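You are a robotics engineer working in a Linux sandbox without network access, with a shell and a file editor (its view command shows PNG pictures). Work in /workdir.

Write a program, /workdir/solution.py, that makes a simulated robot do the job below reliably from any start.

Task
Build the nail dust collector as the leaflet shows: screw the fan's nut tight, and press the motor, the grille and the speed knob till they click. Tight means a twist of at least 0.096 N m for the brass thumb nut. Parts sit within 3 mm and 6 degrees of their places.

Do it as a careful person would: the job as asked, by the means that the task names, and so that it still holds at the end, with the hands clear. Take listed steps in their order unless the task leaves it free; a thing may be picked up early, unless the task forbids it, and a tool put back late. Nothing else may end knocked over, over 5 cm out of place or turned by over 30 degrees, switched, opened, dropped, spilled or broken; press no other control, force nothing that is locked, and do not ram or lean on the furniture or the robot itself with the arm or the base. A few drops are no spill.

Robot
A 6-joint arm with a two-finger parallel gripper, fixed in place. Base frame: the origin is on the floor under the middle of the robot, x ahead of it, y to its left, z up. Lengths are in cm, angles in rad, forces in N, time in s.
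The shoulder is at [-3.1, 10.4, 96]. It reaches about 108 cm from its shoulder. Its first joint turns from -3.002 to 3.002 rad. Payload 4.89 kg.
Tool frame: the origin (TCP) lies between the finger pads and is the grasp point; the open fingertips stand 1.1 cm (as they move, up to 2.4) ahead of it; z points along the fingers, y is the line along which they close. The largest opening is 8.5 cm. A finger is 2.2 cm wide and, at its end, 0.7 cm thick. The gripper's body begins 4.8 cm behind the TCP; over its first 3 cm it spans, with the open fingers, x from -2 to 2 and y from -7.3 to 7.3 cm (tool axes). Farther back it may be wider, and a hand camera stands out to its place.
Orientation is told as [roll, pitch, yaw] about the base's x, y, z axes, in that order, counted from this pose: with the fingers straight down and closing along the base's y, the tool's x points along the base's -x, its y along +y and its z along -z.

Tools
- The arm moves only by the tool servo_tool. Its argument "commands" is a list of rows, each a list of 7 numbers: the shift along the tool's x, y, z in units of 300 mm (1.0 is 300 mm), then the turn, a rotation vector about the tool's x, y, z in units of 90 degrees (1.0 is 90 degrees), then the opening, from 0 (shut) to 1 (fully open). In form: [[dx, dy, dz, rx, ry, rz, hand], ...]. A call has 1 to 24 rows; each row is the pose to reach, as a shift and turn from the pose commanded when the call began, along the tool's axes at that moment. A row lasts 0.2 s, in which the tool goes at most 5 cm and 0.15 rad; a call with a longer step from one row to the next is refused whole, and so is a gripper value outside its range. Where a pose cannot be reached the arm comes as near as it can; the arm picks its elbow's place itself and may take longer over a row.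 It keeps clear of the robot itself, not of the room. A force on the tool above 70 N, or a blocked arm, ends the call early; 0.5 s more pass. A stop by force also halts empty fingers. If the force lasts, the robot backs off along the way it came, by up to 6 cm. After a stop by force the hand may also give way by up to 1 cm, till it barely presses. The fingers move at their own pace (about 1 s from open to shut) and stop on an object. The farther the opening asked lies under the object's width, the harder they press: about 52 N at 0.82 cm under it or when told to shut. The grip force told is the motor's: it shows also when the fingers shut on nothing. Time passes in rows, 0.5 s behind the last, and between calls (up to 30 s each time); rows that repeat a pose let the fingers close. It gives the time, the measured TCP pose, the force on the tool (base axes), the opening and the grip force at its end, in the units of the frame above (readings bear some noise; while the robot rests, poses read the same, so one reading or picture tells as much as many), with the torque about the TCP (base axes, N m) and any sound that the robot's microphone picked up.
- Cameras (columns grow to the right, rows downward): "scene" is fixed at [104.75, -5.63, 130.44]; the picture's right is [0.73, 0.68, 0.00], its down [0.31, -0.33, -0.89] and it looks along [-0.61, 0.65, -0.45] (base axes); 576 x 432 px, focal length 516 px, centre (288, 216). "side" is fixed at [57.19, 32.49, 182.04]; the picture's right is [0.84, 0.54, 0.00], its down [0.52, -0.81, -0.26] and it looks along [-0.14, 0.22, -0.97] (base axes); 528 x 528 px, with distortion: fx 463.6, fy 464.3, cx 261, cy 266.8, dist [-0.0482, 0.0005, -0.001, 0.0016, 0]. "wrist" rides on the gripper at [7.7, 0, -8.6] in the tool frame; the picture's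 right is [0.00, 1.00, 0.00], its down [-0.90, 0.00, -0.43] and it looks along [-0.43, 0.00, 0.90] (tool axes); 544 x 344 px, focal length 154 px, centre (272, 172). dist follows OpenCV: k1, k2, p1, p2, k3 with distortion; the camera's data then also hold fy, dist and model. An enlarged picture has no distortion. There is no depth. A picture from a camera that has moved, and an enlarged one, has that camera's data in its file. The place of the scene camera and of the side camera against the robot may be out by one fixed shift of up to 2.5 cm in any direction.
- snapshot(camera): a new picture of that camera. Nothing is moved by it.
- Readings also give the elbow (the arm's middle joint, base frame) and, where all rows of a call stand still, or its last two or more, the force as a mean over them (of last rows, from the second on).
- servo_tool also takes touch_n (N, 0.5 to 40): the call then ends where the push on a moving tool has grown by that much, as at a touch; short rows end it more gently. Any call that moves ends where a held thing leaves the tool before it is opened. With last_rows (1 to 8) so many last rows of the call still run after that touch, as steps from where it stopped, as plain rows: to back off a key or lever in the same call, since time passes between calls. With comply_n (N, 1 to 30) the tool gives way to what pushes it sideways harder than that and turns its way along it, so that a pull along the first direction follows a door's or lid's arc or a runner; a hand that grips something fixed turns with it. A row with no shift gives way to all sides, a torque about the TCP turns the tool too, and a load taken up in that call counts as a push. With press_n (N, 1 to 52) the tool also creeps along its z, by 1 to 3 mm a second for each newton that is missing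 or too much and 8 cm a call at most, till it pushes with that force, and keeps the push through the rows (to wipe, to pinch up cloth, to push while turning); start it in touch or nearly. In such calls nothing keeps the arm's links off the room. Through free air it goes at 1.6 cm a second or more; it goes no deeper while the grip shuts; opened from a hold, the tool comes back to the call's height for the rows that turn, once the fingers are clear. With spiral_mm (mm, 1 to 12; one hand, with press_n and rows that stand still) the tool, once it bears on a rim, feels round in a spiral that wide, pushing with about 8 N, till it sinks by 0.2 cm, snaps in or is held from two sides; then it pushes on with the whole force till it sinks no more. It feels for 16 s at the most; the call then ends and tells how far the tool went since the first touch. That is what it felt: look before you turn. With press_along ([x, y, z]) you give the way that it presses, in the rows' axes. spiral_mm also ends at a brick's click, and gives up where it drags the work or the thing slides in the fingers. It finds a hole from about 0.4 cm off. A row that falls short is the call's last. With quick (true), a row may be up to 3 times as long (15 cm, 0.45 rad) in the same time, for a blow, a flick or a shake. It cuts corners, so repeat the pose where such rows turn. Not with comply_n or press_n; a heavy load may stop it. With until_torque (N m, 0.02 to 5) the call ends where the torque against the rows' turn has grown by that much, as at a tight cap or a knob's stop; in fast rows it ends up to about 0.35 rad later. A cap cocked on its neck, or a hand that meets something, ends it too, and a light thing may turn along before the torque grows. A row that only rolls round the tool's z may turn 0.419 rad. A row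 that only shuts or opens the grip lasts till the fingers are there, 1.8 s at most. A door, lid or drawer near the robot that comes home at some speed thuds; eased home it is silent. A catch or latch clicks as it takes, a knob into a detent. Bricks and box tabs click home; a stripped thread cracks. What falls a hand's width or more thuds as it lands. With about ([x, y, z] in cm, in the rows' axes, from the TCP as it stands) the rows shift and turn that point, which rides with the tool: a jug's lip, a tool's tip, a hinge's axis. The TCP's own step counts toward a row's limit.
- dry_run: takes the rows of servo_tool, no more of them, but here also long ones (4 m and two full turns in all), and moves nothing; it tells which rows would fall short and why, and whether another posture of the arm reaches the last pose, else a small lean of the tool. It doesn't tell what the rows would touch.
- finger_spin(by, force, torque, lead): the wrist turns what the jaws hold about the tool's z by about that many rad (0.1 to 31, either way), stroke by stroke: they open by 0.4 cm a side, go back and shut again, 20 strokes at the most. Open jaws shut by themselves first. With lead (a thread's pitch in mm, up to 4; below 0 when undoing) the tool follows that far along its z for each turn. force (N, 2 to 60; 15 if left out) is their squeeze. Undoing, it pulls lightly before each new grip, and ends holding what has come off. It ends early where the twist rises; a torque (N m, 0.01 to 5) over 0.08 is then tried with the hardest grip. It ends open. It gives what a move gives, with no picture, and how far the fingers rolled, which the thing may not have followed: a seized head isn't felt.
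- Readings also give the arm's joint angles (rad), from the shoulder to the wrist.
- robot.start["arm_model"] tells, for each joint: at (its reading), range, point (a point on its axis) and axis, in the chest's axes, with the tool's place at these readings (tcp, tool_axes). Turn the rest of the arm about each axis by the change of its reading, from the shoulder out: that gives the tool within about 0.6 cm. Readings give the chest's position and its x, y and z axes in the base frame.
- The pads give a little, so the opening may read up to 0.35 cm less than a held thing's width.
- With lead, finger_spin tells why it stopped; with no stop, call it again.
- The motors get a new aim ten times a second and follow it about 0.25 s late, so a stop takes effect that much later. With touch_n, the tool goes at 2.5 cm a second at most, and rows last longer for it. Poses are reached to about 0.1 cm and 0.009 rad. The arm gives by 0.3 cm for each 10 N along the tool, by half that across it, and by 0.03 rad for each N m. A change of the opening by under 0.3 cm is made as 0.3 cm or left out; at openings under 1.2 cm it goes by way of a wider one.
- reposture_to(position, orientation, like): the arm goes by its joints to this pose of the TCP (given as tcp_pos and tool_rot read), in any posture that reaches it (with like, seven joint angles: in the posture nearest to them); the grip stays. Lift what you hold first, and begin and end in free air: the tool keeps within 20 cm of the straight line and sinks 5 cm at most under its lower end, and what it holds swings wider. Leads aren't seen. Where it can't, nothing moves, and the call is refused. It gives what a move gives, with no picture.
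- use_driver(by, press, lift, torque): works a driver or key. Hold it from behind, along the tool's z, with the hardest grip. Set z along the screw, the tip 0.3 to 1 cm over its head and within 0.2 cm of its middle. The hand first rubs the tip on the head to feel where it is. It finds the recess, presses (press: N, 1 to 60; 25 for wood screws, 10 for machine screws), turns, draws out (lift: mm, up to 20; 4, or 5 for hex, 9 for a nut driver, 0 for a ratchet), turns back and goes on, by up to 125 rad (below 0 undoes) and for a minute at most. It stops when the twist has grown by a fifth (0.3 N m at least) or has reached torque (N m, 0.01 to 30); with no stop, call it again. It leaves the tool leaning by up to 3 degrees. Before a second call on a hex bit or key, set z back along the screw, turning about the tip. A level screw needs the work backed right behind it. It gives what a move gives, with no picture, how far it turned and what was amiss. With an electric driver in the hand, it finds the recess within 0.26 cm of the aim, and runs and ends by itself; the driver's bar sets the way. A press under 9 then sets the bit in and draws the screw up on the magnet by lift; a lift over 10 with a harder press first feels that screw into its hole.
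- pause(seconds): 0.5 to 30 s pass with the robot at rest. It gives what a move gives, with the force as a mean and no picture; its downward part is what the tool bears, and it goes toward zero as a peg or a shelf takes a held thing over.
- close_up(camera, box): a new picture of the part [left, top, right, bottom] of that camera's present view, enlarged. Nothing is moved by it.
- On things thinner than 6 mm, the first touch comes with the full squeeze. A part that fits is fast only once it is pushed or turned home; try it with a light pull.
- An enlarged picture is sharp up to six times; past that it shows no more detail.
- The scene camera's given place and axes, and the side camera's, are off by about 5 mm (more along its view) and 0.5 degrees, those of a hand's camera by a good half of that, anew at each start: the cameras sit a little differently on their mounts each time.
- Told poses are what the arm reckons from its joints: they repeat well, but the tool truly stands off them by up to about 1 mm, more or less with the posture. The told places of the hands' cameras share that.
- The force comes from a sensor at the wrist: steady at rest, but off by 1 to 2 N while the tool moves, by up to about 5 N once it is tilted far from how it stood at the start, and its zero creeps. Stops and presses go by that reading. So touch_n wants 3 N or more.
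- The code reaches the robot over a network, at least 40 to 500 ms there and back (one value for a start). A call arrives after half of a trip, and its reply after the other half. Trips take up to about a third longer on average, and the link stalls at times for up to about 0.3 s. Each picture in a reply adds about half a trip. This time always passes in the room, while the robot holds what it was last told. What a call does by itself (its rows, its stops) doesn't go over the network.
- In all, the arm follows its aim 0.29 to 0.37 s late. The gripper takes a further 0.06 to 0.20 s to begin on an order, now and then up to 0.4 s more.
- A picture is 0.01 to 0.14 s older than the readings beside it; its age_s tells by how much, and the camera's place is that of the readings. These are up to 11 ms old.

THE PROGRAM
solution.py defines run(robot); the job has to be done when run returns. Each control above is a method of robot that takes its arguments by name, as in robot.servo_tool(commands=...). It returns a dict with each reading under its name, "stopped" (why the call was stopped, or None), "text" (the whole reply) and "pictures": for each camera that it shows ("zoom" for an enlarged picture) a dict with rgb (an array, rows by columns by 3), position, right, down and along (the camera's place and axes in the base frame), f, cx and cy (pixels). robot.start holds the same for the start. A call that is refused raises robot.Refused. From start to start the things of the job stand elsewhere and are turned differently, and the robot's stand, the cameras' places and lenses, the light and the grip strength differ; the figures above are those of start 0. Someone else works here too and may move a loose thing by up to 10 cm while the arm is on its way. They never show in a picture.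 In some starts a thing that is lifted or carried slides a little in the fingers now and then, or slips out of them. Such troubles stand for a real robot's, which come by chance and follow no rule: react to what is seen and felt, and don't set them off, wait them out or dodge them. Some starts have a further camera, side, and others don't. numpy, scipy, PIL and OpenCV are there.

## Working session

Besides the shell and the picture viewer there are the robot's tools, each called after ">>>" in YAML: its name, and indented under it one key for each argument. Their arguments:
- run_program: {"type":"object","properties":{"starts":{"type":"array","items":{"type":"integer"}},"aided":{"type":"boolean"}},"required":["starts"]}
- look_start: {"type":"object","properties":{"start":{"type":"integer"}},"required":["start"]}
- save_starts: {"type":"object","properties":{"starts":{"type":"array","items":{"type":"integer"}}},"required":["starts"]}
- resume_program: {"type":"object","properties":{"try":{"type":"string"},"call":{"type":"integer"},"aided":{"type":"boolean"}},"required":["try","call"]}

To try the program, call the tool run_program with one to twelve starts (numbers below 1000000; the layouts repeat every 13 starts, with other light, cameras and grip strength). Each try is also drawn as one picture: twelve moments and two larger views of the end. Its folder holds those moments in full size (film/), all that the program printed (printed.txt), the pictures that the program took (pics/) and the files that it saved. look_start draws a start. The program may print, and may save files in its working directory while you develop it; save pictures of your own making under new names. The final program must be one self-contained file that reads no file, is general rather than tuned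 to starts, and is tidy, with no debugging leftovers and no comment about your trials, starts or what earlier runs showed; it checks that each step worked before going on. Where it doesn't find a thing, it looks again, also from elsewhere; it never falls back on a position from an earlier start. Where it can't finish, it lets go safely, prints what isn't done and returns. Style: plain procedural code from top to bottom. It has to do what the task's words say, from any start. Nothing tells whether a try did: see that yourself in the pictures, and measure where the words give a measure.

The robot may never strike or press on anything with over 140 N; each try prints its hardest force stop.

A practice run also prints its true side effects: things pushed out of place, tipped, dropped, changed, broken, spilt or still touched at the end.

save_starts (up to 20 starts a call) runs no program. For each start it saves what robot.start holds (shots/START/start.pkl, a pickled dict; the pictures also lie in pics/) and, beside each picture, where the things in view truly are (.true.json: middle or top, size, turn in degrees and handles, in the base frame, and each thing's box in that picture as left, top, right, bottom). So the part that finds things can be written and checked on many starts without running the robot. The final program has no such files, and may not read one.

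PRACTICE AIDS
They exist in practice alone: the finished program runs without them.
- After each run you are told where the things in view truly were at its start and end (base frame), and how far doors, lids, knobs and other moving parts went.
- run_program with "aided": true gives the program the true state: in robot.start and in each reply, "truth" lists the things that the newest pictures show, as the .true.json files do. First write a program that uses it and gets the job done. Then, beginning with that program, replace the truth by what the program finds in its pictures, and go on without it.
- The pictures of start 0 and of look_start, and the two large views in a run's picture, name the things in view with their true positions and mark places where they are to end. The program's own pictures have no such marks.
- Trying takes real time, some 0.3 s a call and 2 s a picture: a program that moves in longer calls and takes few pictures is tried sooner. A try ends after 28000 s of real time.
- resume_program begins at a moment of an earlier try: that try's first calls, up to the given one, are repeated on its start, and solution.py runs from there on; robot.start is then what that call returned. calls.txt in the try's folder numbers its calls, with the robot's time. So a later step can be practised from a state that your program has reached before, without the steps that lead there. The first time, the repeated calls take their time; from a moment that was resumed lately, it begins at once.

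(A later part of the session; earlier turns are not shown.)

```bash
cd /workdir && cat src/d_vision.py src/e_finding.py
```

```text
# ---------------------------------------------------------------- pictures and edge fitting

CAMERA_MOUNT = pose((7.63, 0, -8.64), rot(y=-0.4447) @ rot(z=np.pi / 2))


def colours(rgb):
    level = np.log(cv2.GaussianBlur(rgb.astype(np.float32), (0, 0), 0.9) + 25)
    red, green, blue = level[..., 0], level[..., 1], level[..., 2]
    return np.dstack([(red + green + blue) / 6, red - blue, (red + blue) / 2 - green])


def view_of(picture):
    axes = np.array([picture["right"], picture["down"], picture["along"]]).T
    return {"camera": pose(picture["position"], Rotation.from_matrix(axes).as_matrix()), "f": picture["f"],
            "centre": np.array([picture["cx"], picture["cy"]]) - 0.5,
            "rgb": picture["rgb"], "colours": colours(picture["rgb"]), "blockers": []}


def camera_of(job, view):
    return view["tool"] @ job["mount"] if "tool" in view else view["camera"]


def project(job, view, points):
    seen = into(camera_of(job, view), points)
    return view["centre"] + view["f"] * seen[..., :2] / np.maximum(seen[..., 2:], 1e-3)


def sight_lines(job, view, pixels):
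    flat = (np.asarray(pixels, float) - view["centre"]) / view["f"]
    return np.concatenate([flat, np.ones_like(flat[..., :1])], -1) @ camera_of(job, view)[:3, :3].T


def photo(job, points):
    """A picture from the hand camera, enlarged so that it just holds the points."""
    lens = job["robot"].start["pictures"]["wrist"]
    size = np.array(lens["rgb"].shape[1::-1])
    whole = {"tool": job["tool"], "f": lens["f"], "centre": np.array([lens["cx"], lens["cy"]])}
    pixels = np.clip(project(job, whole, points), 0, size)
    half = size * np.clip((np.ptp(pixels, axis=0) / size).max(), 1 / 5.9, 1) / 2
    middle = np.clip((pixels.min(0) + pixels.max(0)) / 2, half, size - half)
    box = [int(round(value)) for value in (*(middle - half), *(middle + half))]
    view = view_of(job["robot"].close_up(camera="wrist", box=box)["pictures"]["zoom"])
    view["tool"] = pose(job["tool"][:3, 3], view["camera"][:3, :3] @ CAMERA_MOUNT[:3, :3].T)
    view["blockers"] = [(view["tool"], hand_model(job["width"]))]
    return view


def around(centre, radius, height=0.0):
    """Points that enclose an upright cylinder."""
    rim = circle(radius, 0)[0] + centre
    return np.vstack([rim, rim + height * UP])


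def slab_span(starts, ways, low, high):
    """Where lines enter and leave the space between two bounds."""
    ways = np.where(np.abs(ways) < 1e-9, 1e-9, ways)
    first, second = (low - starts) / ways, (high - starts) / ways
    return np.minimum(first, second), np.maximum(first, second)


def hidden(shape, points, eye, skin=0.02):
    """Which points the solids of a model hide from the eye."""
    ways, result = eye - points, np.zeros(len(points), bool)
    for low, high in shape["blocks"]:
        enter, leave = slab_span(points, ways, low + skin, high - skin)
        result |= np.maximum(enter.max(1), 0) < np.minimum(leave.min(1), 1)
    for radius, low, high, centre, _ in shape["drums"]:
        enter, leave = slab_span(points[:, 2], ways[:, 2], low + skin, high - skin)
        off, flat = points[:, :2] - centre, ways[:, :2]
        a, b = (flat ** 2).sum(1) + 1e-12, (off * flat).sum(1)
        root = np.sqrt(np.maximum(b * b - a * ((off ** 2).sum(1) - (radius - skin) ** 2), 0))
        result |= np.maximum(np.maximum(enter, (-b - root) / a), 0) < np.minimum(np.minimum(leave, (root - b) / a), 1)
    return result


def hidden_by_housing(housing, points, eye):
    points, eye = into(housing, points), into(housing, eye)
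    outside = hidden({"blocks": [HOUSING_BOX], "drums": []}, points, eye, 0.1)
    inside = np.zeros(len(points), bool)
    for z, radius in ((0, WELL_RADIUS - 0.15), (LEDGE, LEDGE_RADIUS - 0.1)):
        share = (z - points[:, 2:]) / np.maximum(eye[2] - points[:, 2:], 1e-6)
        inside |= (points[:, 2] < z - 0.2) & (length((points + share * (eye - points))[:, :2]) > radius)
    return np.where(length(points[:, :2]) < WELL_RADIUS, inside, outside)


def visible_edges(shape, eye):
    """Place, direction, way out and tone of the edge samples that face the eye, in the model's frame."""
    edges = shape["edges"]
    facing_a = ((eye - edges[:, :3]) * edges[:, 9:12]).sum(1) > 0
    facing_b = ((eye - edges[:, :3]) * edges[:, 12:15]).sum(1) > 0
    tones = np.where((facing_a & facing_b)[:, None], edges[:, 18:21], edges[:, 15:18])
    bulge = unit(np.cross(eye - edges[:, :3], edges[:, 3:6]))
    bulge *= edges[:, 21:] * np.sign((bulge * edges[:, 6:9]).sum(1, keepdims=True))
    rows = [np.hstack([edges[:, :3] + bulge, edges[:, 3:9], tones])[(facing_a | facing_b) & np.isfinite(tones[:, 0])]]
    for radius, low, high, centre, tone in shape["drums"]:
        toward = eye[:2] - centre
        spread = np.arccos(min(1, radius / max(length(toward), 1e-6)))
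        heights = np.linspace(low, high, int(4 + 2.5 * (high - low)))[1:-1]
        for side in (1, -1):
            out = heading(np.arctan2(toward[1], toward[0]) + side * spread)
            flank = np.tile([*(centre + radius * out[:2]), 0, *UP, *out, *tone], (len(heights), 1))
            flank[:, 2] = heights
            rows.append(flank)
    rows = np.vstack(rows)
    return rows[~hidden(shape, rows[:, :3], eye)]


def find_edges(view, pixels, normals, tones, reach):
    """Looks along the normals for the edge of each tone. Gives how far off it lies and how strong it is."""
    step = max(1.0, reach / 12)
    offsets = np.arange(-np.ceil(reach / step) - 2, np.ceil(reach / step) + 3) * step
    profile = 0
    for aside in (-1.5, 0, 1.5):
        spots = (pixels + aside * normals[:, ::-1] * (1, -1))[:, None] + offsets[:, None] * normals[:, None]
        profile = profile + cv2.remap(view["colours"], spots.astype(np.float32), None, cv2.INTER_LINEAR,
                                      borderMode=cv2.BORDER_REPLICATE) / 3
    change = (profile[:, 2:] - profile[:, :-2]) / 2
    strength = np.where(tones.any(1)[:, None], np.maximum((change * tones[:, None]).sum(2), 0), length(change))
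    inner, offsets = strength[:, 1:-1], offsets[2:-2]
    peaks = (inner >= strength[:, :-2]) & (inner > strength[:, 2:])
    merit = np.where(peaks, np.sqrt(inner), 0) * np.exp(-(offsets / reach) ** 2)
    row, best = np.arange(len(pixels)), merit.argmax(1)
    before, top, after = strength[row, best], strength[row, best + 1], strength[row, best + 2]
    fraction = np.clip(0.5 * (before - after) / np.minimum(before - 2 * top + after, -1e-9), -0.5, 0.5)
    return offsets[best] + step * fraction, np.where(merit.max(1) > 0, top, 0)


def match_edges(job, view, shape, frame, reach):
    """Compares a model with a picture. For each edge sample in view: its miss in pixels, its weight,
    and how it moves with the model's pose and with the camera's."""
    camera = camera_of(job, view)
    eye = camera[:3, 3]
    edges = visible_edges(shape, into(frame, eye))
    points = out_of(frame, edges[:, :3])
    pixels = project(job, view, points)
    keep = ((pixels > 3) & (pixels < np.array(view["rgb"].shape[1::-1]) - 4)).all(1)
    for other_frame, other in view["blockers"]:
        keep &= ~hidden(other, into(other_frame, points), into(other_frame, eye))
    if "housing" in job:
        keep &= ~hidden_by_housing(frame if shape is HOUSING else job["housing"], points, eye)
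    if keep.sum() < 4:
        return np.zeros(0), np.zeros(0), np.zeros((0, 12))
    edges, points, pixels = edges[keep], points[keep], pixels[keep]
    seen = into(camera, points)
    turn = frame[:3, :3].T @ camera[:3, :3]
    planes = np.cross(seen, edges[:, 3:6] @ turn)
    planes *= np.sign((planes * (edges[:, 6:9] @ turn)).sum(1) + 1e-12)[:, None]
    planes /= np.maximum(length(planes[:, :2]), 1e-9)[:, None]
    scale = view["f"] / seen[:, 2:]
    reach = max(2.5, reach * scale.mean())
    miss, strength = find_edges(view, pixels, planes[:, :2], edges[:, 9:], reach)
    weight = np.clip(strength / 0.012 - 0.5, 0, 1) / (1 + (miss / max(0.8, reach / 4)) ** 2)
    slope = planes * scale
    in_base = slope @ camera[:3, :3].T
    return miss, weight, np.hstack([in_base, np.cross(points - frame[:3, 3], in_base), -slope, np.cross(slope, seen)])


def fit(job, views, shape, frame, spread, reaches, mount_spread=None):
    """Fits a model's pose to pictures, looking ever less far for its edges. Spread tells how sure the first
    guess is (shifts and turns along the base's axes). With mount_spread, the camera's mount is fitted too.
    Gives the pose and the share of the edges that were found where they belong."""
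    sureness = 1 / np.maximum(np.r_[spread, mount_spread or [0] * 6], 1e-6) ** 2
    total, quality = np.zeros(12), 0.0
    for reach in reaches:
        normal, pull, found = np.diag(sureness), -sureness * total, []
        for view in views:
            miss, weight, slopes = match_edges(job, view, shape, frame, reach)
            found.append((weight > 0.1) * np.exp(-(miss / 2) ** 2))
            weight = weight * 30 / (30 + len(miss))
            normal, pull = normal + slopes.T @ (slopes * weight[:, None]), pull + slopes.T @ (miss * weight)
        step = np.linalg.solve(normal, pull)
        total += step
        frame = pose(frame[:3, 3] + step[:3], rot(*step[3:6]) @ frame[:3, :3])
        if mount_spread:
            job["mount"] = job["mount"] @ pose(step[6:9], rot(*step[9:]))
        found = np.concatenate(found)
        quality = found.sum() / max(len(found), 20)
    return frame, quality


# ---------------------------------------------------------------- finding the housing

COARSE = [0.8, 0.6, 0.4, 0.3, 0.2]
FINE = [0.3, 0.2, 0.14, 0.1, 0.07, 0.05]


def dark_rings(job, view):
    """Where the well would be for each dark outline that is a level circle on a bright ground."""
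    brightness, eye, centres = view["colours"][..., 0], camera_of(job, view)[:3, 3], []
    contrast = cv2.dilate(brightness, np.ones((25, 25), np.uint8)) - brightness
    for limit in (0.12, 0.2, 0.3, 0.42):
        for contour in cv2.findContours((contrast > limit).astype(np.uint8), cv2.RETR_LIST, cv2.CHAIN_APPROX_NONE)[0]:
            hull = cv2.convexHull(contour)[:, 0]
            lines = sight_lines(job, view, hull)
            if len(hull) < 12 or unit(lines)[:, 2].max() > -0.2:
                continue
            flat = lines[:, :2] / -lines[:, 2:]
            middle = np.linalg.lstsq(np.c_[2 * flat, np.ones(len(flat))], (flat ** 2).sum(1), rcond=None)[0][:2]
            radii = length(flat - middle)
            depth = WELL_RADIUS / radii.mean()
            centre = eye + depth * np.array([*middle, -1])
            if radii.std() < 0.07 * radii.mean() and 40 < centre[2] and length(centre[:2]) < 125:
                if all(length(centre - other) > 2 for other in centres):
                    centres.append(centre)
    return centres


def housing_in(job, view):
    """The pose of the housing in one picture, or None."""
    best, merit = None, 0.65
    level = view["colours"][..., 0]
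    for centre in dark_rings(job, view):
        rim = project(job, view, around(centre, WELL_RADIUS + 0.8)).astype(np.float32)
        if np.median(cv2.remap(level, rim[None], None, cv2.INTER_NEAREST)) < np.percentile(level, 99) - 0.25:
            continue
        for yaw in np.arange(24) * np.pi / 12:
            frame, quality = fit(job, [view], HOUSING_FACE, pose(centre, rot(z=yaw)), [3, 3, 3, 0, 0, 0.15],
                                 [1.2, 0.8, 0.5, 0.3])
            if quality > merit:
                best, merit = frame, quality
    return best


def hover(job, point, height, turn=0.0):
    """The tool pose with the fingers straight down, this high over a point or as near as the arm gets."""
    return within_reach(job, pose(point + height * UP, rot(z=bearing_of(job, point) + turn) @ FINGERS_DOWN), 2)


def wide_photo(job):
    return photo(job, out_of(job["tool"] @ job["mount"], [(-9, -9, 1), (9, 9, 1)]))


def housing_hints(job):
    """Rough poses of the housing, first from the fixed cameras, then from a sweep with the hand camera."""
    for camera in ("scene", "side"):
        if camera in job["robot"].start["pictures"]:
            yield housing_in(job, view_of(job["robot"].snapshot(camera=camera)["pictures"][camera]))
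    ahead, level = bearing_of(job, job["tool"][:3, 3]), max(job["tool"][2, 3], 108)
    for turn in (0, 0.4, -0.4, -0.8, 0.8):
        move(job, hover(job, job["arm"]["base"] * (1, 1, 0) + 58 * heading(ahead + turn), level))
        yield housing_in(job, wide_photo(job))


def feel_height(job):
    """Touches the housing's top with the shut fingers, and corrects its height and the camera's by what is felt."""
    job["grip"] = 0
    tool = hover(job, out_of(job["housing"], FLAT_SPOT), tip_reach(0))
    move(job, shifted(tool, 3.5 * UP))
    move(job, shifted(tool, 2 * UP), pace=0.5)
    touched = not move(job, shifted(tool, -2 * UP), pace=0.25, touch_n=4)
    error = job["tool"][2, 3] - tool[2, 3]
    job["housing"], job["mount"] = shifted(job["housing"], error * UP), shifted(job["mount"], -error * UP)
    move(job, shifted(job["tool"], 4 * UP), pace=1)
    return touched


def find_housing(job):
    """Finds the housing, and measures it and the camera's mount by turning the hand over the well."""
    for hint in housing_hints(job):
        if hint is None:
            continue
        over = hover(job, hint[:3, 3], 17)
        move(job, pose((*over[:2, 3], max(over[2, 3], job["tool"][2, 3])), over[:3, :3]), over)
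        frame = housing_in(job, photo(job, around(hint[:3, 3], 17)))
        if frame is None:
            continue
        views = []
        for height, turn, radius in ((13, 0.8, 12), (13, -0.8, 12), (5, -1.5, 7.5), (5, 0, 7.5), (5, 1.5, 7.5)):
            move(job, hover(job, frame[:3, 3], height, turn))
            views.append(photo(job, around(frame[:3, 3], radius)))
        job["housing"] = frame
        job["housing"], quality = fit(job, views, HOUSING, frame, [1, 1, 1, 0, 0, 0.05], COARSE + FINE,
                                      mount_spread=[0.3, 0.3, 0.3, 0.01, 0.01, 0.01])
        if quality > 0.6 and feel_height(job):
            return True
        del job["housing"]
        job["mount"], job["grip"] = CAMERA_MOUNT, FULL_OPENING
    return False


# ---------------------------------------------------------------- finding the parts

SURVEYS = [[(-21, -11, 17), (0, -12, 17), (21, -11, 17)],
           [(27, -17, 22), (12, 0, 24), (-12, 0, 24), (-27, -17, 22)]]
CELL = 0.25
GRID = np.dstack(np.meshgrid(np.arange(-46, 46, CELL), np.arange(-27.25, 18, CELL)))
GROUND = ((0.04, 0, 0), (0.25, 0.12, 0.06))
COPPER = ((0, 0.3, 0.03), (0.2, 0.1, 0.06))

# Each part's colour against the board's, its spread, and rings (inner and outer radius, weight) that tell
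# where the colour is and is not. The large parts come first.
LOOKS = {
    "wheel": ((0.09, -0.95, 0), (0.3, 0.3, 0.2), [(0, 5.2, 1), (5.8, 7, -1)]),
    "filter": ((-0.03, -0.48, -0.34), (0.2, 0.2, 0.12), [(0, 1.7, 1), (5.6, 6.2, 0.5), (2.6, 5, -1)]),
    "grille": ((0.06, 0.12, 0.1), (0.25, 0.15, 0.05), [(0, 6.5, 1), (7, 8, -1)]),
    "pad": ((0.2, -0.08, 0.24), (0.2, 0.15, 0.07), [(0, 7.5, 3), (7.8, 9, -3)]),
    "guard": ((-0.3, -0.3, 0.04), (0.13, 0.13, 0.08), [(0, 1.2, 0.4), (5.4, 6, 1), (6.4, 7.2, -1)]),
    "nut": ((0, 0.55, -0.2), (0.3, 0.2, 0.1), [(0, 1.1, 1), (1.7, 2.6, -1)]),
    "knob": ((-0.27, -0.31, 0.03), (0.11, 0.1, 0.08), [(0, 1.1, 1), (1.7, 2.6, -1)]),
    "motor": ((-0.12, -0.25, 0.03), (0.35, 0.13, 0.08), [(0, 1.7, 1), (2.8, 3.8, -1)]),
}


def survey_views(job, stations):
    """Pictures of the board and the table round it, with the hand at these places over the housing's frame."""
    views, job["grip"] = [], FULL_OPENING
    for station in stations:
        point = out_of(job["housing"], station)
        turn = wrap(np.arctan2(job["housing"][1, 1], job["housing"][0, 1]) - bearing_of(job, point))
        travel(job, hover(job, point, 0, np.clip(turn, -2.3, 2.3)))
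        field = [(station[0] + x, y, -6) for x in (-26, 26) for y in (-30, 14)]
        views.append(photo(job, out_of(job["housing"], field)))
    return views


def ground_level(job, spots):
    """The height of what lies under these spots of the housing's frame."""
    on_board = box_gap(spots, *job["board"][:, :2]) < 0
    level = np.where(box_gap(spots, *HOUSING_BOX[:, :2]) < 0, 0, job["board"][on_board.astype(int), 2])
    return np.where(length(spots) < LEDGE_RADIUS, job["well floor"], level)


def colour_map(job, view):
    """The colours just over the spots of the grid, less the board's own, and which of them the picture shows."""
    spots = GRID.reshape(-1, 2)
    local = np.c_[spots, ground_level(job, spots) + 0.9]
    points, eye = out_of(job["housing"], local), camera_of(job, view)[:3, 3]
    pixels = project(job, view, points)
    seen = ((pixels > 0) & (pixels < np.array(view["rgb"].shape[1::-1]) - 1)).all(1)
    seen &= ~hidden_by_housing(job["housing"], points, eye)
    for frame, shape in view["blockers"]:
        seen &= ~hidden(shape, into(frame, points), into(frame, eye))
    column, row = np.where(seen[:, None], pixels + 0.5, 0).astype(int).T
    found = view["colours"][row, column]
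    return found - np.median(found[seen & (np.abs(local[:, 2] - job["board"][1, 2] - 0.9) < 0.1)], 0), seen


def likeness(maps, colour, spread, rings):
    """How much of a colour there is in these rings round each spot of the grid, weighted and summed."""
    total = sum(seen * np.exp(-length((found - colour) / spread) ** 2 / 2) for found, seen in maps)
    share = (total / np.maximum(sum(seen for _, seen in maps), 1)).reshape(GRID.shape[:2])
    radius = length(np.dstack(np.mgrid[-40:41, -40:41]) * CELL)
    masks = [((inner <= radius) & (radius < outer), weight) for inner, outer, weight in rings]
    kernel = sum(mask * weight / mask.sum() for mask, weight in masks)
    return cv2.filter2D(share, -1, kernel, borderType=cv2.BORDER_CONSTANT).ravel()


def likely_spots(job, maps, name):
    """The places in the housing's frame where the colours look most like this part, with their merit."""
    spots, size = GRID.reshape(-1, 2), PARTS[name]["half"][0]
    merit = likeness(maps, *LOOKS[name]) * (0.1 + likeness(maps, *GROUND, [(size + 1, size + 2, 1)]))
    if name == "motor":
        merit *= 8 * np.sqrt(np.abs(likeness(maps, *COPPER, [(0, 2, 1)])))
    points = out_of(job["housing"], np.c_[spots, ground_level(job, spots) + 0.9])
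    for other, frame in job["places"].items():
        if other != name:
            merit[part_gap(other, frame, points) < 0.5] *= 0.3
    best = []
    for _ in range(3):
        best.append((spots[merit.argmax()], merit.max()))
        merit[length(spots - best[-1][0]) < size + 2] = -1
    return [(spot, value) for spot, value in best if value > 0.4 * max(best[0][1], 0.05)]


def attitudes(name):
    """The ways in which a part is apt to stand, lean or lie."""
    def round_about(count, tilt, roll=0.0):
        return [rot(z=2 * np.pi * step / count) @ rot(y=tilt) @ rot(z=roll) for step in range(count)]
    return {"motor": round_about(12, 0)[:3] + round_about(12, np.pi / 2) + round_about(12, 1.7, np.pi / 4),
            "nut": round_about(1, 0) + round_about(6, 0.65) + round_about(8, np.pi / 2)[:4],
            "knob": round_about(1, 0) + round_about(8, np.pi / 2)[:4],
            "pad": round_about(24, 0)[:12]}.get(name, round_about(1, 0))


def refit(job, name, views, frame, shift, turn, reaches=FINE):
    """Fits a part that lies within about this shift and turn of a pose."""
    return fit(job, views, MODELS[name], frame, [shift] * 3 + [turn] * 3, reaches)


def recognise(job, name, views, spot):
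    """The pose of a part near a spot of the housing's frame, however it lies there, and the quality of the fit."""
    level, tries = ground_level(job, spot[None])[0], []
    for axes in attitudes(name):
        middle, lowest = axes[:, 2] * PARTS[name]["height"] * 0.4, (part_points(name) @ axes.T)[:, 2].min()
        guess = job["housing"] @ pose((*(spot - middle[:2]), level - lowest), axes)
        tries.append(fit(job, views, MODELS[name], guess, [1, 1, 0.3, 0.1, 0.1, 0.2], [1.2] + COARSE))
    tries = sorted(tries, key=lambda result: -result[1])[:4]
    return max((refit(job, name, views, frame, 0.5, 0.15, COARSE[2:] + FINE) for frame, _ in tries),
               key=lambda result: result[1])


def survey(job, stations):
    """Looks over the board and notes where each loose part lies. Gives each one's possible poses, best first."""
    views = survey_views(job, stations)
    maps, candidates = [colour_map(job, view) for view in views], {}
    for name in LOOKS:
        if name not in job["fitted"]:
            found = [(*recognise(job, name, views, spot), merit) for spot, merit in likely_spots(job, maps, name)]
            found = sorted((item for item in found if item[1] > 0.3), key=lambda item: -item[1] - item[2])
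            candidates[name] = [item[0] for item in found]
            if found:
                job["places"][name] = found[0][0]
    return candidates
```

```bash
cd /workdir && cat src/f_planning.py src/g_handling.py src/h_job.py
```

```text
# ---------------------------------------------------------------- choosing grips

SPARE_OPENING = 1.2


def hand_points(width):
    """Points on the outside of the hand, in tool axes. The first eighteen are the fingers' ends."""
    half, tip = width / 2, tip_reach(width)
    back = np.r_[0, 0.65, np.arange(1.5, 12, 0.7)]
    levels = (0, 0.65, 3.5, 4.3, 8.6 + 0.2 * width)
    breadth = np.interp(back, levels, (half + 0.75, half + 1.45, half + 1.45, half + 3.2, 6.3 + width / 10))
    depth = np.interp(back, (3.5, 4.3, 6), (1.1, 1.4, 2))
    tips = [(x, y, tip) for x in (-1.1, 0, 1.1) for y in (-half, half)]
    sides = [(x * d, y * b, tip - h) for h, d, b in zip(back, depth, breadth) for x in (-1, 0, 1) for y in (-1, 1)]
    boxes = [(x, y, z) for x in (-5.5, 7.0, 8.8, 10.5) for y in (-2, 0, 2) for z in (-8.0, -12.4)]
    return np.vstack([tips, sides, boxes, circle(3.9, -9.9)[0][::3], circle(4.2, -16)[0][::3]])


def part_points(name, margin=0.0):
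    """Points that enclose a part, in its own frame."""
    half, height = np.add(PARTS[name]["half"], margin), PARTS[name]["height"]
    if len(half) == 1:
        return around(np.zeros(3), half[0], height)
    return np.array([(x * half[0], y * half[1], z) for x in (-1, 1) for y in (-1, 1) for z in (0, height)])


def box_gap(points, low, high):
    beyond = np.maximum(low - points, points - high)
    return length(np.maximum(beyond, 0)) + np.minimum(beyond.max(1), 0)


def part_gap(name, frame, points):
    """How far points are from the outline of a part."""
    half, points = PARTS[name]["half"], into(frame, points)
    if len(half) == 1:
        points = np.stack([length(points[:, :2]), 0 * points[:, 0], points[:, 2]], 1)
    corner = np.array([half[0], half[-1], 0])
    return box_gap(points, -corner, corner + PARTS[name]["height"] * UP)


def room_gap(job, points, skip):
    """How far points are from the housing, the other parts and the space behind them, where the leaflet stands."""
    local = into(job["housing"], points)
    well = np.where(local[:, 2] > LEDGE, WELL_RADIUS, LEDGE_RADIUS) - length(local[:, :2])
    gaps = [np.maximum(box_gap(local, *HOUSING_BOX), well),
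            np.maximum(16.5 + 0.25 * local[:, 2] - local[:, 1], local[:, 2] - 21)]
    for name, frame in job["places"].items():
        if name != skip and (name not in job["fitted"] or name in ("grille", "knob")):
            gaps.append(part_gap(name, frame, points))
    return np.min(gaps, 0)


def floor_gap(job, points):
    """How far points are from the board and the table."""
    local = into(job["housing"], points)
    return np.minimum(box_gap(local, *job["board"]), local[:, 2] - job["board"][0, 2])


def effort(job, tool, outline, skip):
    """How awkward a tool pose is: infinite where the arm cannot get there or the hand has no room."""
    stance = posture(job, tool)
    if stance["spare"] < 1.5 or abs(stance["roll"]) > 2.7 or stance["bend"] < 0.55:
        return np.inf
    points = np.vstack([out_of(tool, outline), stance["links"]])
    room, floor = room_gap(job, points, skip), floor_gap(job, points)
    gap = min(room[:-3].min(), floor[18:-3].min(), room[-3:].min() - 7.5, floor[-3:].min() - 7.5)
    if gap < 0.25 or floor[:18].min() < 0.12:
        return np.inf
    return 0.1 * stance["roll"] ** 2 + 1 / gap + 1 / stance["spare"] + (1 - stance["bend"])


def grip_pose(point, width, beyond, yaw, lean, roll=0.0):
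    """A hand whose fingertips reach a little beyond a point. A positive lean lowers the camera."""
    axes = rot(z=yaw) @ rot(x=roll) @ rot(y=-lean) @ FINGERS_DOWN
    return pose(point + (beyond - tip_reach(width)) * axes[:, 2], axes)


def fitting_grips(name, frame):
    """Grips over a part's top with which it can be fitted, as (awkwardness, tool pose, width).
    The pad is taken near an end, where the fingers have room beside the grille."""
    part, grips = PARTS[name], []
    yaws = (0, np.pi) if name == "pad" else np.arange(24) * np.pi / 12
    most = {"motor": 0, "nut": 0, "wheel": 1, "pad": 2}.get(name, 6)
    offsets = {"nut": [(0, 0), (0, 0.15), (0, 0.3)], "pad": [(-5.1, 0), (5.1, 0)]}.get(name, [(0, 0)])
    for lean in sorted(0.12 * np.arange(-most, most + 1), key=abs):
        sine = abs(np.sin(lean))
        for aside, higher in offsets:
            point = np.array([aside, 0, part["tips"] + higher + 1.1 * sine + 0.8 * sine * np.cos(lean)])
            grips += [(5 * (sine + higher), frame @ grip_pose(point, part["width"], 0.8 * sine, yaw, lean),
                       part["width"]) for yaw in yaws]
    return grips


def lying_frame(frame):
    """A frame whose x runs along the axis of a lying part, and whose y is level."""
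    return pose(frame[:3, 3], rot(z=np.arctan2(frame[1, 2], frame[0, 2])) @ rot(y=slant(frame) - np.pi / 2))


def upending_grips(name, frame):
    """Grips of a part that lies on its side, leaning toward its top so that it can be stood up."""
    part, frame, grips = PARTS[name], lying_frame(frame), []
    for yaw, way in ((np.pi, 1), (0, -1)):
        for lean in (0.5, 0.58, 0.66, 0.9, 1.0):
            point = np.array([part["tips"] + 1.1 * np.cos(lean), 0, 0.45 - part["half"][0] + 1.1 * np.sin(lean)])
            grips.append((0, frame @ grip_pose(point, part["width"], 0, yaw, way * lean), part["width"]))
    return grips


def shifting_grips(name, frame):
    """Any grips that are good enough to take a part out of a tight spot."""
    part = PARTS[name]
    if slant(frame) > 0.9:
        frame = lying_frame(frame)
        holds = [((0.44 * part["height"], 0, 0), part["width"], yaw) for yaw in (0, np.pi)]
        holds += [((0.5 * part["height"], 0, 0), part["height"], yaw) for yaw in (np.pi / 2, -np.pi / 2)]
    else:
        yaws = (0, np.pi) if name == "pad" else np.arange(12) * np.pi / 6
        holds = [((0, 0, part["tips"] + 0.6), part["width"], yaw) for yaw in yaws]
    leans, rolls = ((0,), (0,)) if part["half"][-1] > 4 else ((-0.6, -0.3, 0, 0.3, 0.6), (-0.32, -0.16, 0, 0.16, 0.32))
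    return [(1.5 * abs(lean) + 5 * abs(roll) + 3 * (0.6 - beyond) + abs(aside) + (width != part["width"]),
             frame @ grip_pose(point + aside * heading(yaw), width, beyond, yaw, lean, roll), width)
            for point, width, yaw in holds for lean in leans for roll in rolls
            for beyond, aside in ((0.6, 0), (0.25, 0), (0.6, 0.4), (0.6, -0.4))]


def seats(job, name):
    """The poses that a part may have when it is fitted."""
    part = PARTS[name]
    return [job["housing"] @ pose(part["seat"], rot(z=2 * np.pi * way / part["ways"])) for way in range(part["ways"])]


def rests(job, name, axes):
    """Poses on free spots of the board, with these axes turned about the vertical in all ways."""
    (left, front, _), (right, back, top) = job["board"]
    outline = part_points(name) @ axes.T
    reach = min(length(outline[:, :2]).max(), 6.5)
    spots = out_of(job["housing"], [(x, y, top - outline[:, 2].min())
                                    for x in np.arange(left + reach + 1, right - reach - 1, 2)
                                    for y in np.arange(front + reach + 1, back - reach - 1, 2)])
    room = room_gap(job, spots, name) - reach
    inland = -box_gap(into(job["housing"], spots)[:, :2], *job["board"][:, :2])
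    merit = np.minimum(room, 7) + 0.7 * np.minimum(inland, 7) - 0.5 * np.maximum(length(spots[:, :2]) - 80, 0)
    chosen = []
    for index in np.argsort(-merit):
        if room[index] > 1.5 and len(chosen) < 10 and all(length(spots[index] - spot) > 3.5 for spot in chosen):
            chosen.append(spots[index])
    return [pose(spot, rot(z=yaw) @ axes) for spot in chosen for yaw in np.arange(12) * np.pi / 6]


def best_goal(job, name, held, width, goals):
    """Among the poses that a held part may be put in, the one that suits the arm best, and its awkwardness."""
    outline, back = hand_points(width + 0.9), inverse(held)
    costs = [effort(job, goal @ back, outline, name) for goal in goals]
    return (goals[np.argmin(costs)], min(costs)) if goals else (None, np.inf)


def best_grip(job, name, frame, grips, goals):
    """The grip with which a part is best taken to one of the goals, as (tool pose, width), or None."""
    outlines = {width: hand_points(width + SPARE_OPENING) for width in {grip[2] for grip in grips}}
    costs = [cost + effort(job, tool, outlines[width], name) for cost, tool, width in grips]
    best, least = None, np.inf
    for index in np.argsort(costs)[:120]:
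        if costs[index] + 1.0 >= least:
            break
        _, tool, width = grips[index]
        total = costs[index] + best_goal(job, name, inverse(tool) @ frame, width, goals)[1]
        if total < least:
            best, least = (tool, width), total
    return best


def plan(job, name):
    """What to do next with a loose part: fit it, stand it up or take it to a free spot.
    Gives the grip (None if there is none), the poses it may go to, and whether those are its seat."""
    frame = job["places"][name]
    lying = slant(frame) > 0.9
    next_grips = upending_grips if lying else fitting_grips
    goals = rests(job, name, np.eye(3)) if lying else seats(job, name)
    grip = best_grip(job, name, frame, next_grips(name, frame), goals)
    if grip is not None:
        return grip, goals, not lying
    outline = hand_points(PARTS[name]["width"] + SPARE_OPENING)
    goals = [rest for rest in rests(job, name, rot(y=np.pi / 2) if lying else np.eye(3))
             if name != "pad" and not lying
             or effort(job, next_grips(name, rest)[1][1], outline, name) < 1.0]
    return best_grip(job, name, frame, shifting_grips(name, frame), goals), goals, False
# ---------------------------------------------------------------- looking closely, picking and placing

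CARRY_HEIGHT = 3.3


def travel(job, goal, load=np.zeros((0, 3))):
    """Goes to a tool pose, over everything on the board. Load: points of a held part, in tool axes."""
    outline, stops = np.vstack([hand_points(job["width"]), load]), []
    for tool in (job["tool"], goal):
        lack = job["housing"][2, 3] + CARRY_HEIGHT - out_of(tool, outline)[:, 2].min()
        if lack > 0.3:
            stops.append(within_reach(job, shifted(tool, lack * UP), 0.5))
    return move(job, *stops, goal)


def look_from_two_sides(job, centre, radius, height):
    """Two pictures of a place, from sides where the housing hides it least."""
    top, options = max(centre[2] + 10.5, job["housing"][2, 3] + CARRY_HEIGHT + 1.5), []
    for higher in range(0, 40, 4):
        for turn in np.arange(-8, 9) * 0.3 if len(options) < 3 else ():
            tool = hover(job, np.array([*centre[:2], top]), higher, turn)
            eye = (tool @ job["mount"])[:3, 3]
            hidden_share = hidden_by_housing(job["housing"], around(centre, min(radius, 2), 1), eye).mean()
            if effort(job, tool, hand_points(FULL_OPENING), None) < np.inf:
                options.append((4 * hidden_share + 0.05 * abs(turn), eye, tool))
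    pairs = [(first[0] + second[0] - min(length(first[1] - second[1]), 10) / 10, first[2], second[2])
             for index, first in enumerate(options) for second in options[:index]]
    tools = min(pairs, key=lambda pair: pair[0])[1:]
    job["grip"], views = FULL_OPENING, []
    for tool in sorted(tools, key=lambda tool: length(rotvec(tool[:3, :3] @ job["tool"][:3, :3].T))):
        travel(job, tool)
        views.append(photo(job, around(centre, radius, height)))
    return views


def look_closely(job, name, guess):
    """Measures a part that is thought to have about this pose, and notes it. Tells whether it is there."""
    part = PARTS[name]
    outline = out_of(guess, part_points(name))
    foot = np.array([*out_of(guess, 0.4 * part["height"] * UP)[:2], outline[:, 2].min()])
    job["views"] = look_from_two_sides(job, foot, max(part["half"][0], part["height"] / 2) + 2, np.ptp(outline[:, 2]))
    frame, quality = max(refit(job, name, job["views"], guess, 0.3, 0.1, COARSE[2:] + FINE),
                         recognise(job, name, job["views"], into(job["housing"], foot)[:2]),
                         key=lambda result: result[1])
    if slant(frame) < 0.04:
        frame = pose(frame[:3, 3], rot(*-tilt_to(frame[:3, 2])) @ frame[:3, :3])
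    if quality > 0.5:
        job["places"][name] = frame
    return quality > 0.5


def locate(job, name):
    """Measures a part where it was last seen. If it is not there, looks for it from more and more places."""
    if name in job["places"] and look_closely(job, name, job["places"][name]):
        return True
    job["places"].pop(name, None)
    return any(look_closely(job, name, guess) for stations in SURVEYS for guess in survey(job, stations)[name])


def pick(job, name, tool, width):
    """Takes a part with this grip and lifts it a little. Gives its pose in the hand, or None."""
    frame, points = job["places"][name], part_points(name, 0.8)
    job["grip"] = width + SPARE_OPENING
    above = out_of(frame, part_points(name))[:, 2].max() + 1.5 - out_of(tool, hand_points(job["grip"]))[:, 2].min()
    travel(job, shifted(tool, above * UP))
    view = photo(job, out_of(frame, points))
    seen, _ = refit(job, name, job["views"] + [view], frame, 0.1, 0.02)
    if refit(job, name, [view], seen, 0.05, 0.01, FINE[-3:])[1] < 0.3:
        return None
    tool = shifted(tool, seen[:3, 3] - frame[:3, 3])
    frame = shifted(frame, seen[:3, 3] - frame[:3, 3])
    if not move(job, tool, pace=0.45, touch_n=6) and job["tool"][2, 3] < tool[2, 3] + 0.3:
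        tool = shifted(job["tool"], 0.25 * UP)
        move(job, tool)
    if length(job["tool"][:3, 3] - tool[:3, 3]) < 0.3:
        held = inverse(job["tool"]) @ frame
        held[1, 3] -= (held[:3, 3] + held[:3, 2] * PARTS[name]["height"] / 2)[1]
        set_grip(job, max(0, width - 0.6) if name == "pad" else 0)
        job["held width"] = job["width"]
        if width - 0.5 < job["width"] < width + 1.0:
            move(job, shifted(job["tool"], 2 * UP), pace=0.7)
            return held if holding(job) else None
        set_grip(job, width + SPARE_OPENING)
    move(job, shifted(job["tool"], above * UP), pace=1)
    return None


def holding(job):
    return abs(job["width"] - job["held width"]) < 0.45


def pose_in_hand(job, name, held):
    """Measures how a part sits in the fingers, in case it has shifted. None if it is not there."""
    view = photo(job, out_of(job["tool"] @ held, part_points(name, 1.0)))
    frame, quality = refit(job, name, [view], view["tool"] @ held, 0.25, 0.05, [0.5, 0.4] + FINE)
    return inverse(view["tool"]) @ frame if quality > 0.3 else None


def let_go(job):
    """Opens the fingers a little and draws them off upward."""
    set_grip(job, job["held width"] + 0.9)
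    move(job, shifted(job["tool"], 3 * UP), pace=1)


def press(job, force, **options):
    """Pushes down with this force. It aims a little toward the robot, since the arm gives outward under load."""
    way = unit(-UP - 0.14 * heading(bearing_of(job, job["tool"][:3, 3]))) if not options else -UP
    along = [float(value) for value in way @ job["tool"][:3, :3]]
    return send(job, [job["tool"]] * 5, press_n=force, press_along=along, **options)


def press_till_click(job):
    clicks = job["clicks"]
    for force in (20, 36, 52, 52):
        press(job, force)
        if job["clicks"] > clicks:
            break
    press(job, 1)
    return job["clicks"] > clicks


def lower_onto(job, name, held, goals, entry):
    """Takes a held part to the best of the goals and lowers it there from this height until it touches.
    Gives its pose in the hand then, or None if it got lost on the way."""
    goal = best_goal(job, name, held, job["width"], goals)[0]
    if not travel(job, shifted(goal @ inverse(held), (entry + 0.8) * UP), out_of(held, part_points(name))):
        return None
    held = pose_in_hand(job, name, held) if holding(job) else None
    if held is None:
        return None
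    turn = rotvec(goal[:3, :3] @ (job["tool"] @ held)[:3, :3].T)
    if PARTS[name]["ways"] > 4:
        goal = pose(goal[:3, 3], rot(z=-turn[2]) @ goal[:3, :3])
    tool = goal @ inverse(held)
    move(job, shifted(tool, (entry + 0.35) * UP), pace=0.5)
    move(job, shifted(tool, -0.5 * UP), pace=0.25, touch_n=4)
    return held


# ---------------------------------------------------------------- the job

SNAP_FITS = ("motor", "grille", "knob")
THREAD_TIP, THREAD_PITCH_MM, NUT_TORQUE = -1.34, 1.25, 0.2
TRIES = 8


def off_seat(job, name, frame):
    """How far a part is from its seat: sideways, in height and in angle."""
    local, ways = inverse(job["housing"]) @ frame, PARTS[name]["ways"]
    off = local[:3, 3] - PARTS[name]["seat"]
    yaw = wrap(ways * np.arctan2(local[1, 0], local[0, 0])) / ways if ways <= 4 else 0
    return length(off[:2]), off[2], np.hypot(slant(local), yaw)


def on_seat(job, name, frame, above=0.2):
    sideways, height, angle = off_seat(job, name, frame)
    return sideways < 0.25 and -0.3 < height < above and angle < 0.09


def start_thread(job, nut):
    """Gives the held nut its first turn about the shaft, under a light push."""
    axis, room = pose(nut[:3, 3]), 2.6 - posture(job, job["tool"])["roll"]
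    turns = np.arange(0.13, min(room, 3.0), 0.13)
    send(job, [axis @ pose(axes=rot(z=-turn)) @ inverse(axis) @ job["tool"] for turn in turns], press_n=3)


def tighten(job):
    """Runs the nut down the thread, until a fresh grip meets the full twist at once. Tells whether it did."""
    part = PARTS["nut"]
    centre = out_of(job["housing"], part["seat"])
    centre[2] = job["places"]["nut"][2, 3]
    for _ in range(7):
        tool = grip_pose(centre + 0.3 * UP, part["width"], 0, bearing_of(job, centre), 0)
        job["grip"] = part["width"] + 1.0
        if length(job["tool"][:3, 3] - tool[:3, 3]) > 1:
            travel(job, shifted(tool, 2 * UP))
        move(job, shifted(tool, 0.4 * UP), tool, pace=0.4, touch_n=6)
        reply = record(job, job["robot"].finger_spin(by=12.5, lead=THREAD_PITCH_MM, torque=NUT_TORQUE))
        turned, twisted = reply["fingers rolled"], "twist" in reply["text"]
        centre[2] -= turned / (2 * np.pi) * THREAD_PITCH_MM / 10
        if turned < 1.5:
            break
    move(job, shifted(job["tool"], 3 * UP), pace=1)
    job["places"]["nut"] = pose(centre)
    return twisted and turned < 1.5


def press_from_above(job, name):
    """Presses a part that sits on its seat home with the shut fingers."""
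    top = out_of(job["places"][name], PARTS[name]["height"] * UP)
    job["grip"] = 0
    tools = [grip_pose(top, 0, 0, yaw, lean) for yaw in np.arange(12) * np.pi / 6 for lean in (0, 0.15, -0.15)]
    tool = min(tools, key=lambda tool: effort(job, tool, hand_points(0), name) + 5 * slant(tool @ pose(axes=FINGERS_DOWN)))
    travel(job, shifted(tool, UP))
    move(job, shifted(tool, -0.5 * UP), pace=0.25, touch_n=4)
    clicked = press_till_click(job)
    move(job, shifted(job["tool"], 3 * UP), pace=1)
    return clicked


def seat_held_part(job, name, held, goals):
    """Lowers a held part into its seat, feeling for the way in where it is blocked, and presses it home.
    Gives its pose in the hand, or None if it got lost."""
    slack = THREAD_TIP - PARTS["nut"]["seat"][2] + 0.08 if name == "nut" else 0.35
    for _ in range(3):
        held = lower_onto(job, name, held, goals, PARTS[name]["entry"])
        if held is None:
            return None
        if name == "nut":
            start_thread(job, job["tool"] @ held)
            return held
        for options in ({}, {"spiral_mm": 3}):
            press(job, 7, **options)
            if off_seat(job, name, job["tool"] @ held)[1] < slack:
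                if name in SNAP_FITS:
                    press_till_click(job)
                return held
    return lower_onto(job, name, held, rests(job, name, np.eye(3)), 1.0)


def install(job, name):
    """Fits one part and checks that it sits right. Tells whether it does."""
    clicks, tight = job["clicks"], False
    for _ in range(TRIES):
        if not locate(job, name):
            return False
        frame = job["places"][name]
        if name == "nut" and not tight and on_seat(job, name, frame, 1.1):
            tight = tighten(job)
        elif name in SNAP_FITS and job["clicks"] == clicks and on_seat(job, name, frame, 0.45):
            press_from_above(job, name)
        elif on_seat(job, name, frame):
            return True
        else:
            tight = False
            grip, goals, final = plan(job, name)
            held = None if grip is None else pick(job, name, *grip)
            if held is not None:
                held = seat_held_part(job, name, held, goals) if final else lower_onto(job, name, held, goals, 1.0)
            if held is not None:
                job["places"][name] = job["tool"] @ held
                let_go(job)
    return False


def mend_catches(job):
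    """Presses home again what was heard to pop out of its catch. Tells whether all catches hold."""
    for name in ("knob", "grille", "motor"):
        open_to_view = name in job["fitted"] and (name != "motor" or "guard" not in job["fitted"])
        if job["pops"] > 0 and open_to_view:
            job["pops"] -= press_from_above(job, name)
    return job["pops"] == 0


def run(robot):
    job = {"robot": robot, "arm": arm_lengths(robot.start["arm_model"], robot.start["chest position"]),
           "mount": CAMERA_MOUNT, "board": BOARD_BOX, "well floor": WELL_FLOOR,
           "grip": FULL_OPENING, "clicks": 0, "pops": 0, "places": {}, "fitted": []}
    record(job, robot.start)
    if find_housing(job):
        for name, part in PARTS.items():
            if not install(job, name):
                break
            job["fitted"].append(name)
            if not mend_catches(job):
                break
        job["grip"] = FULL_OPENING
        travel(job, hover(job, out_of(job["housing"], (0, -14, 0)), 22))
    left = [part["label"] for name, part in PARTS.items() if name not in job["fitted"]]
    print("Not done: " + ", ".join(left) + "." if left else "The dust collector is built.")
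```

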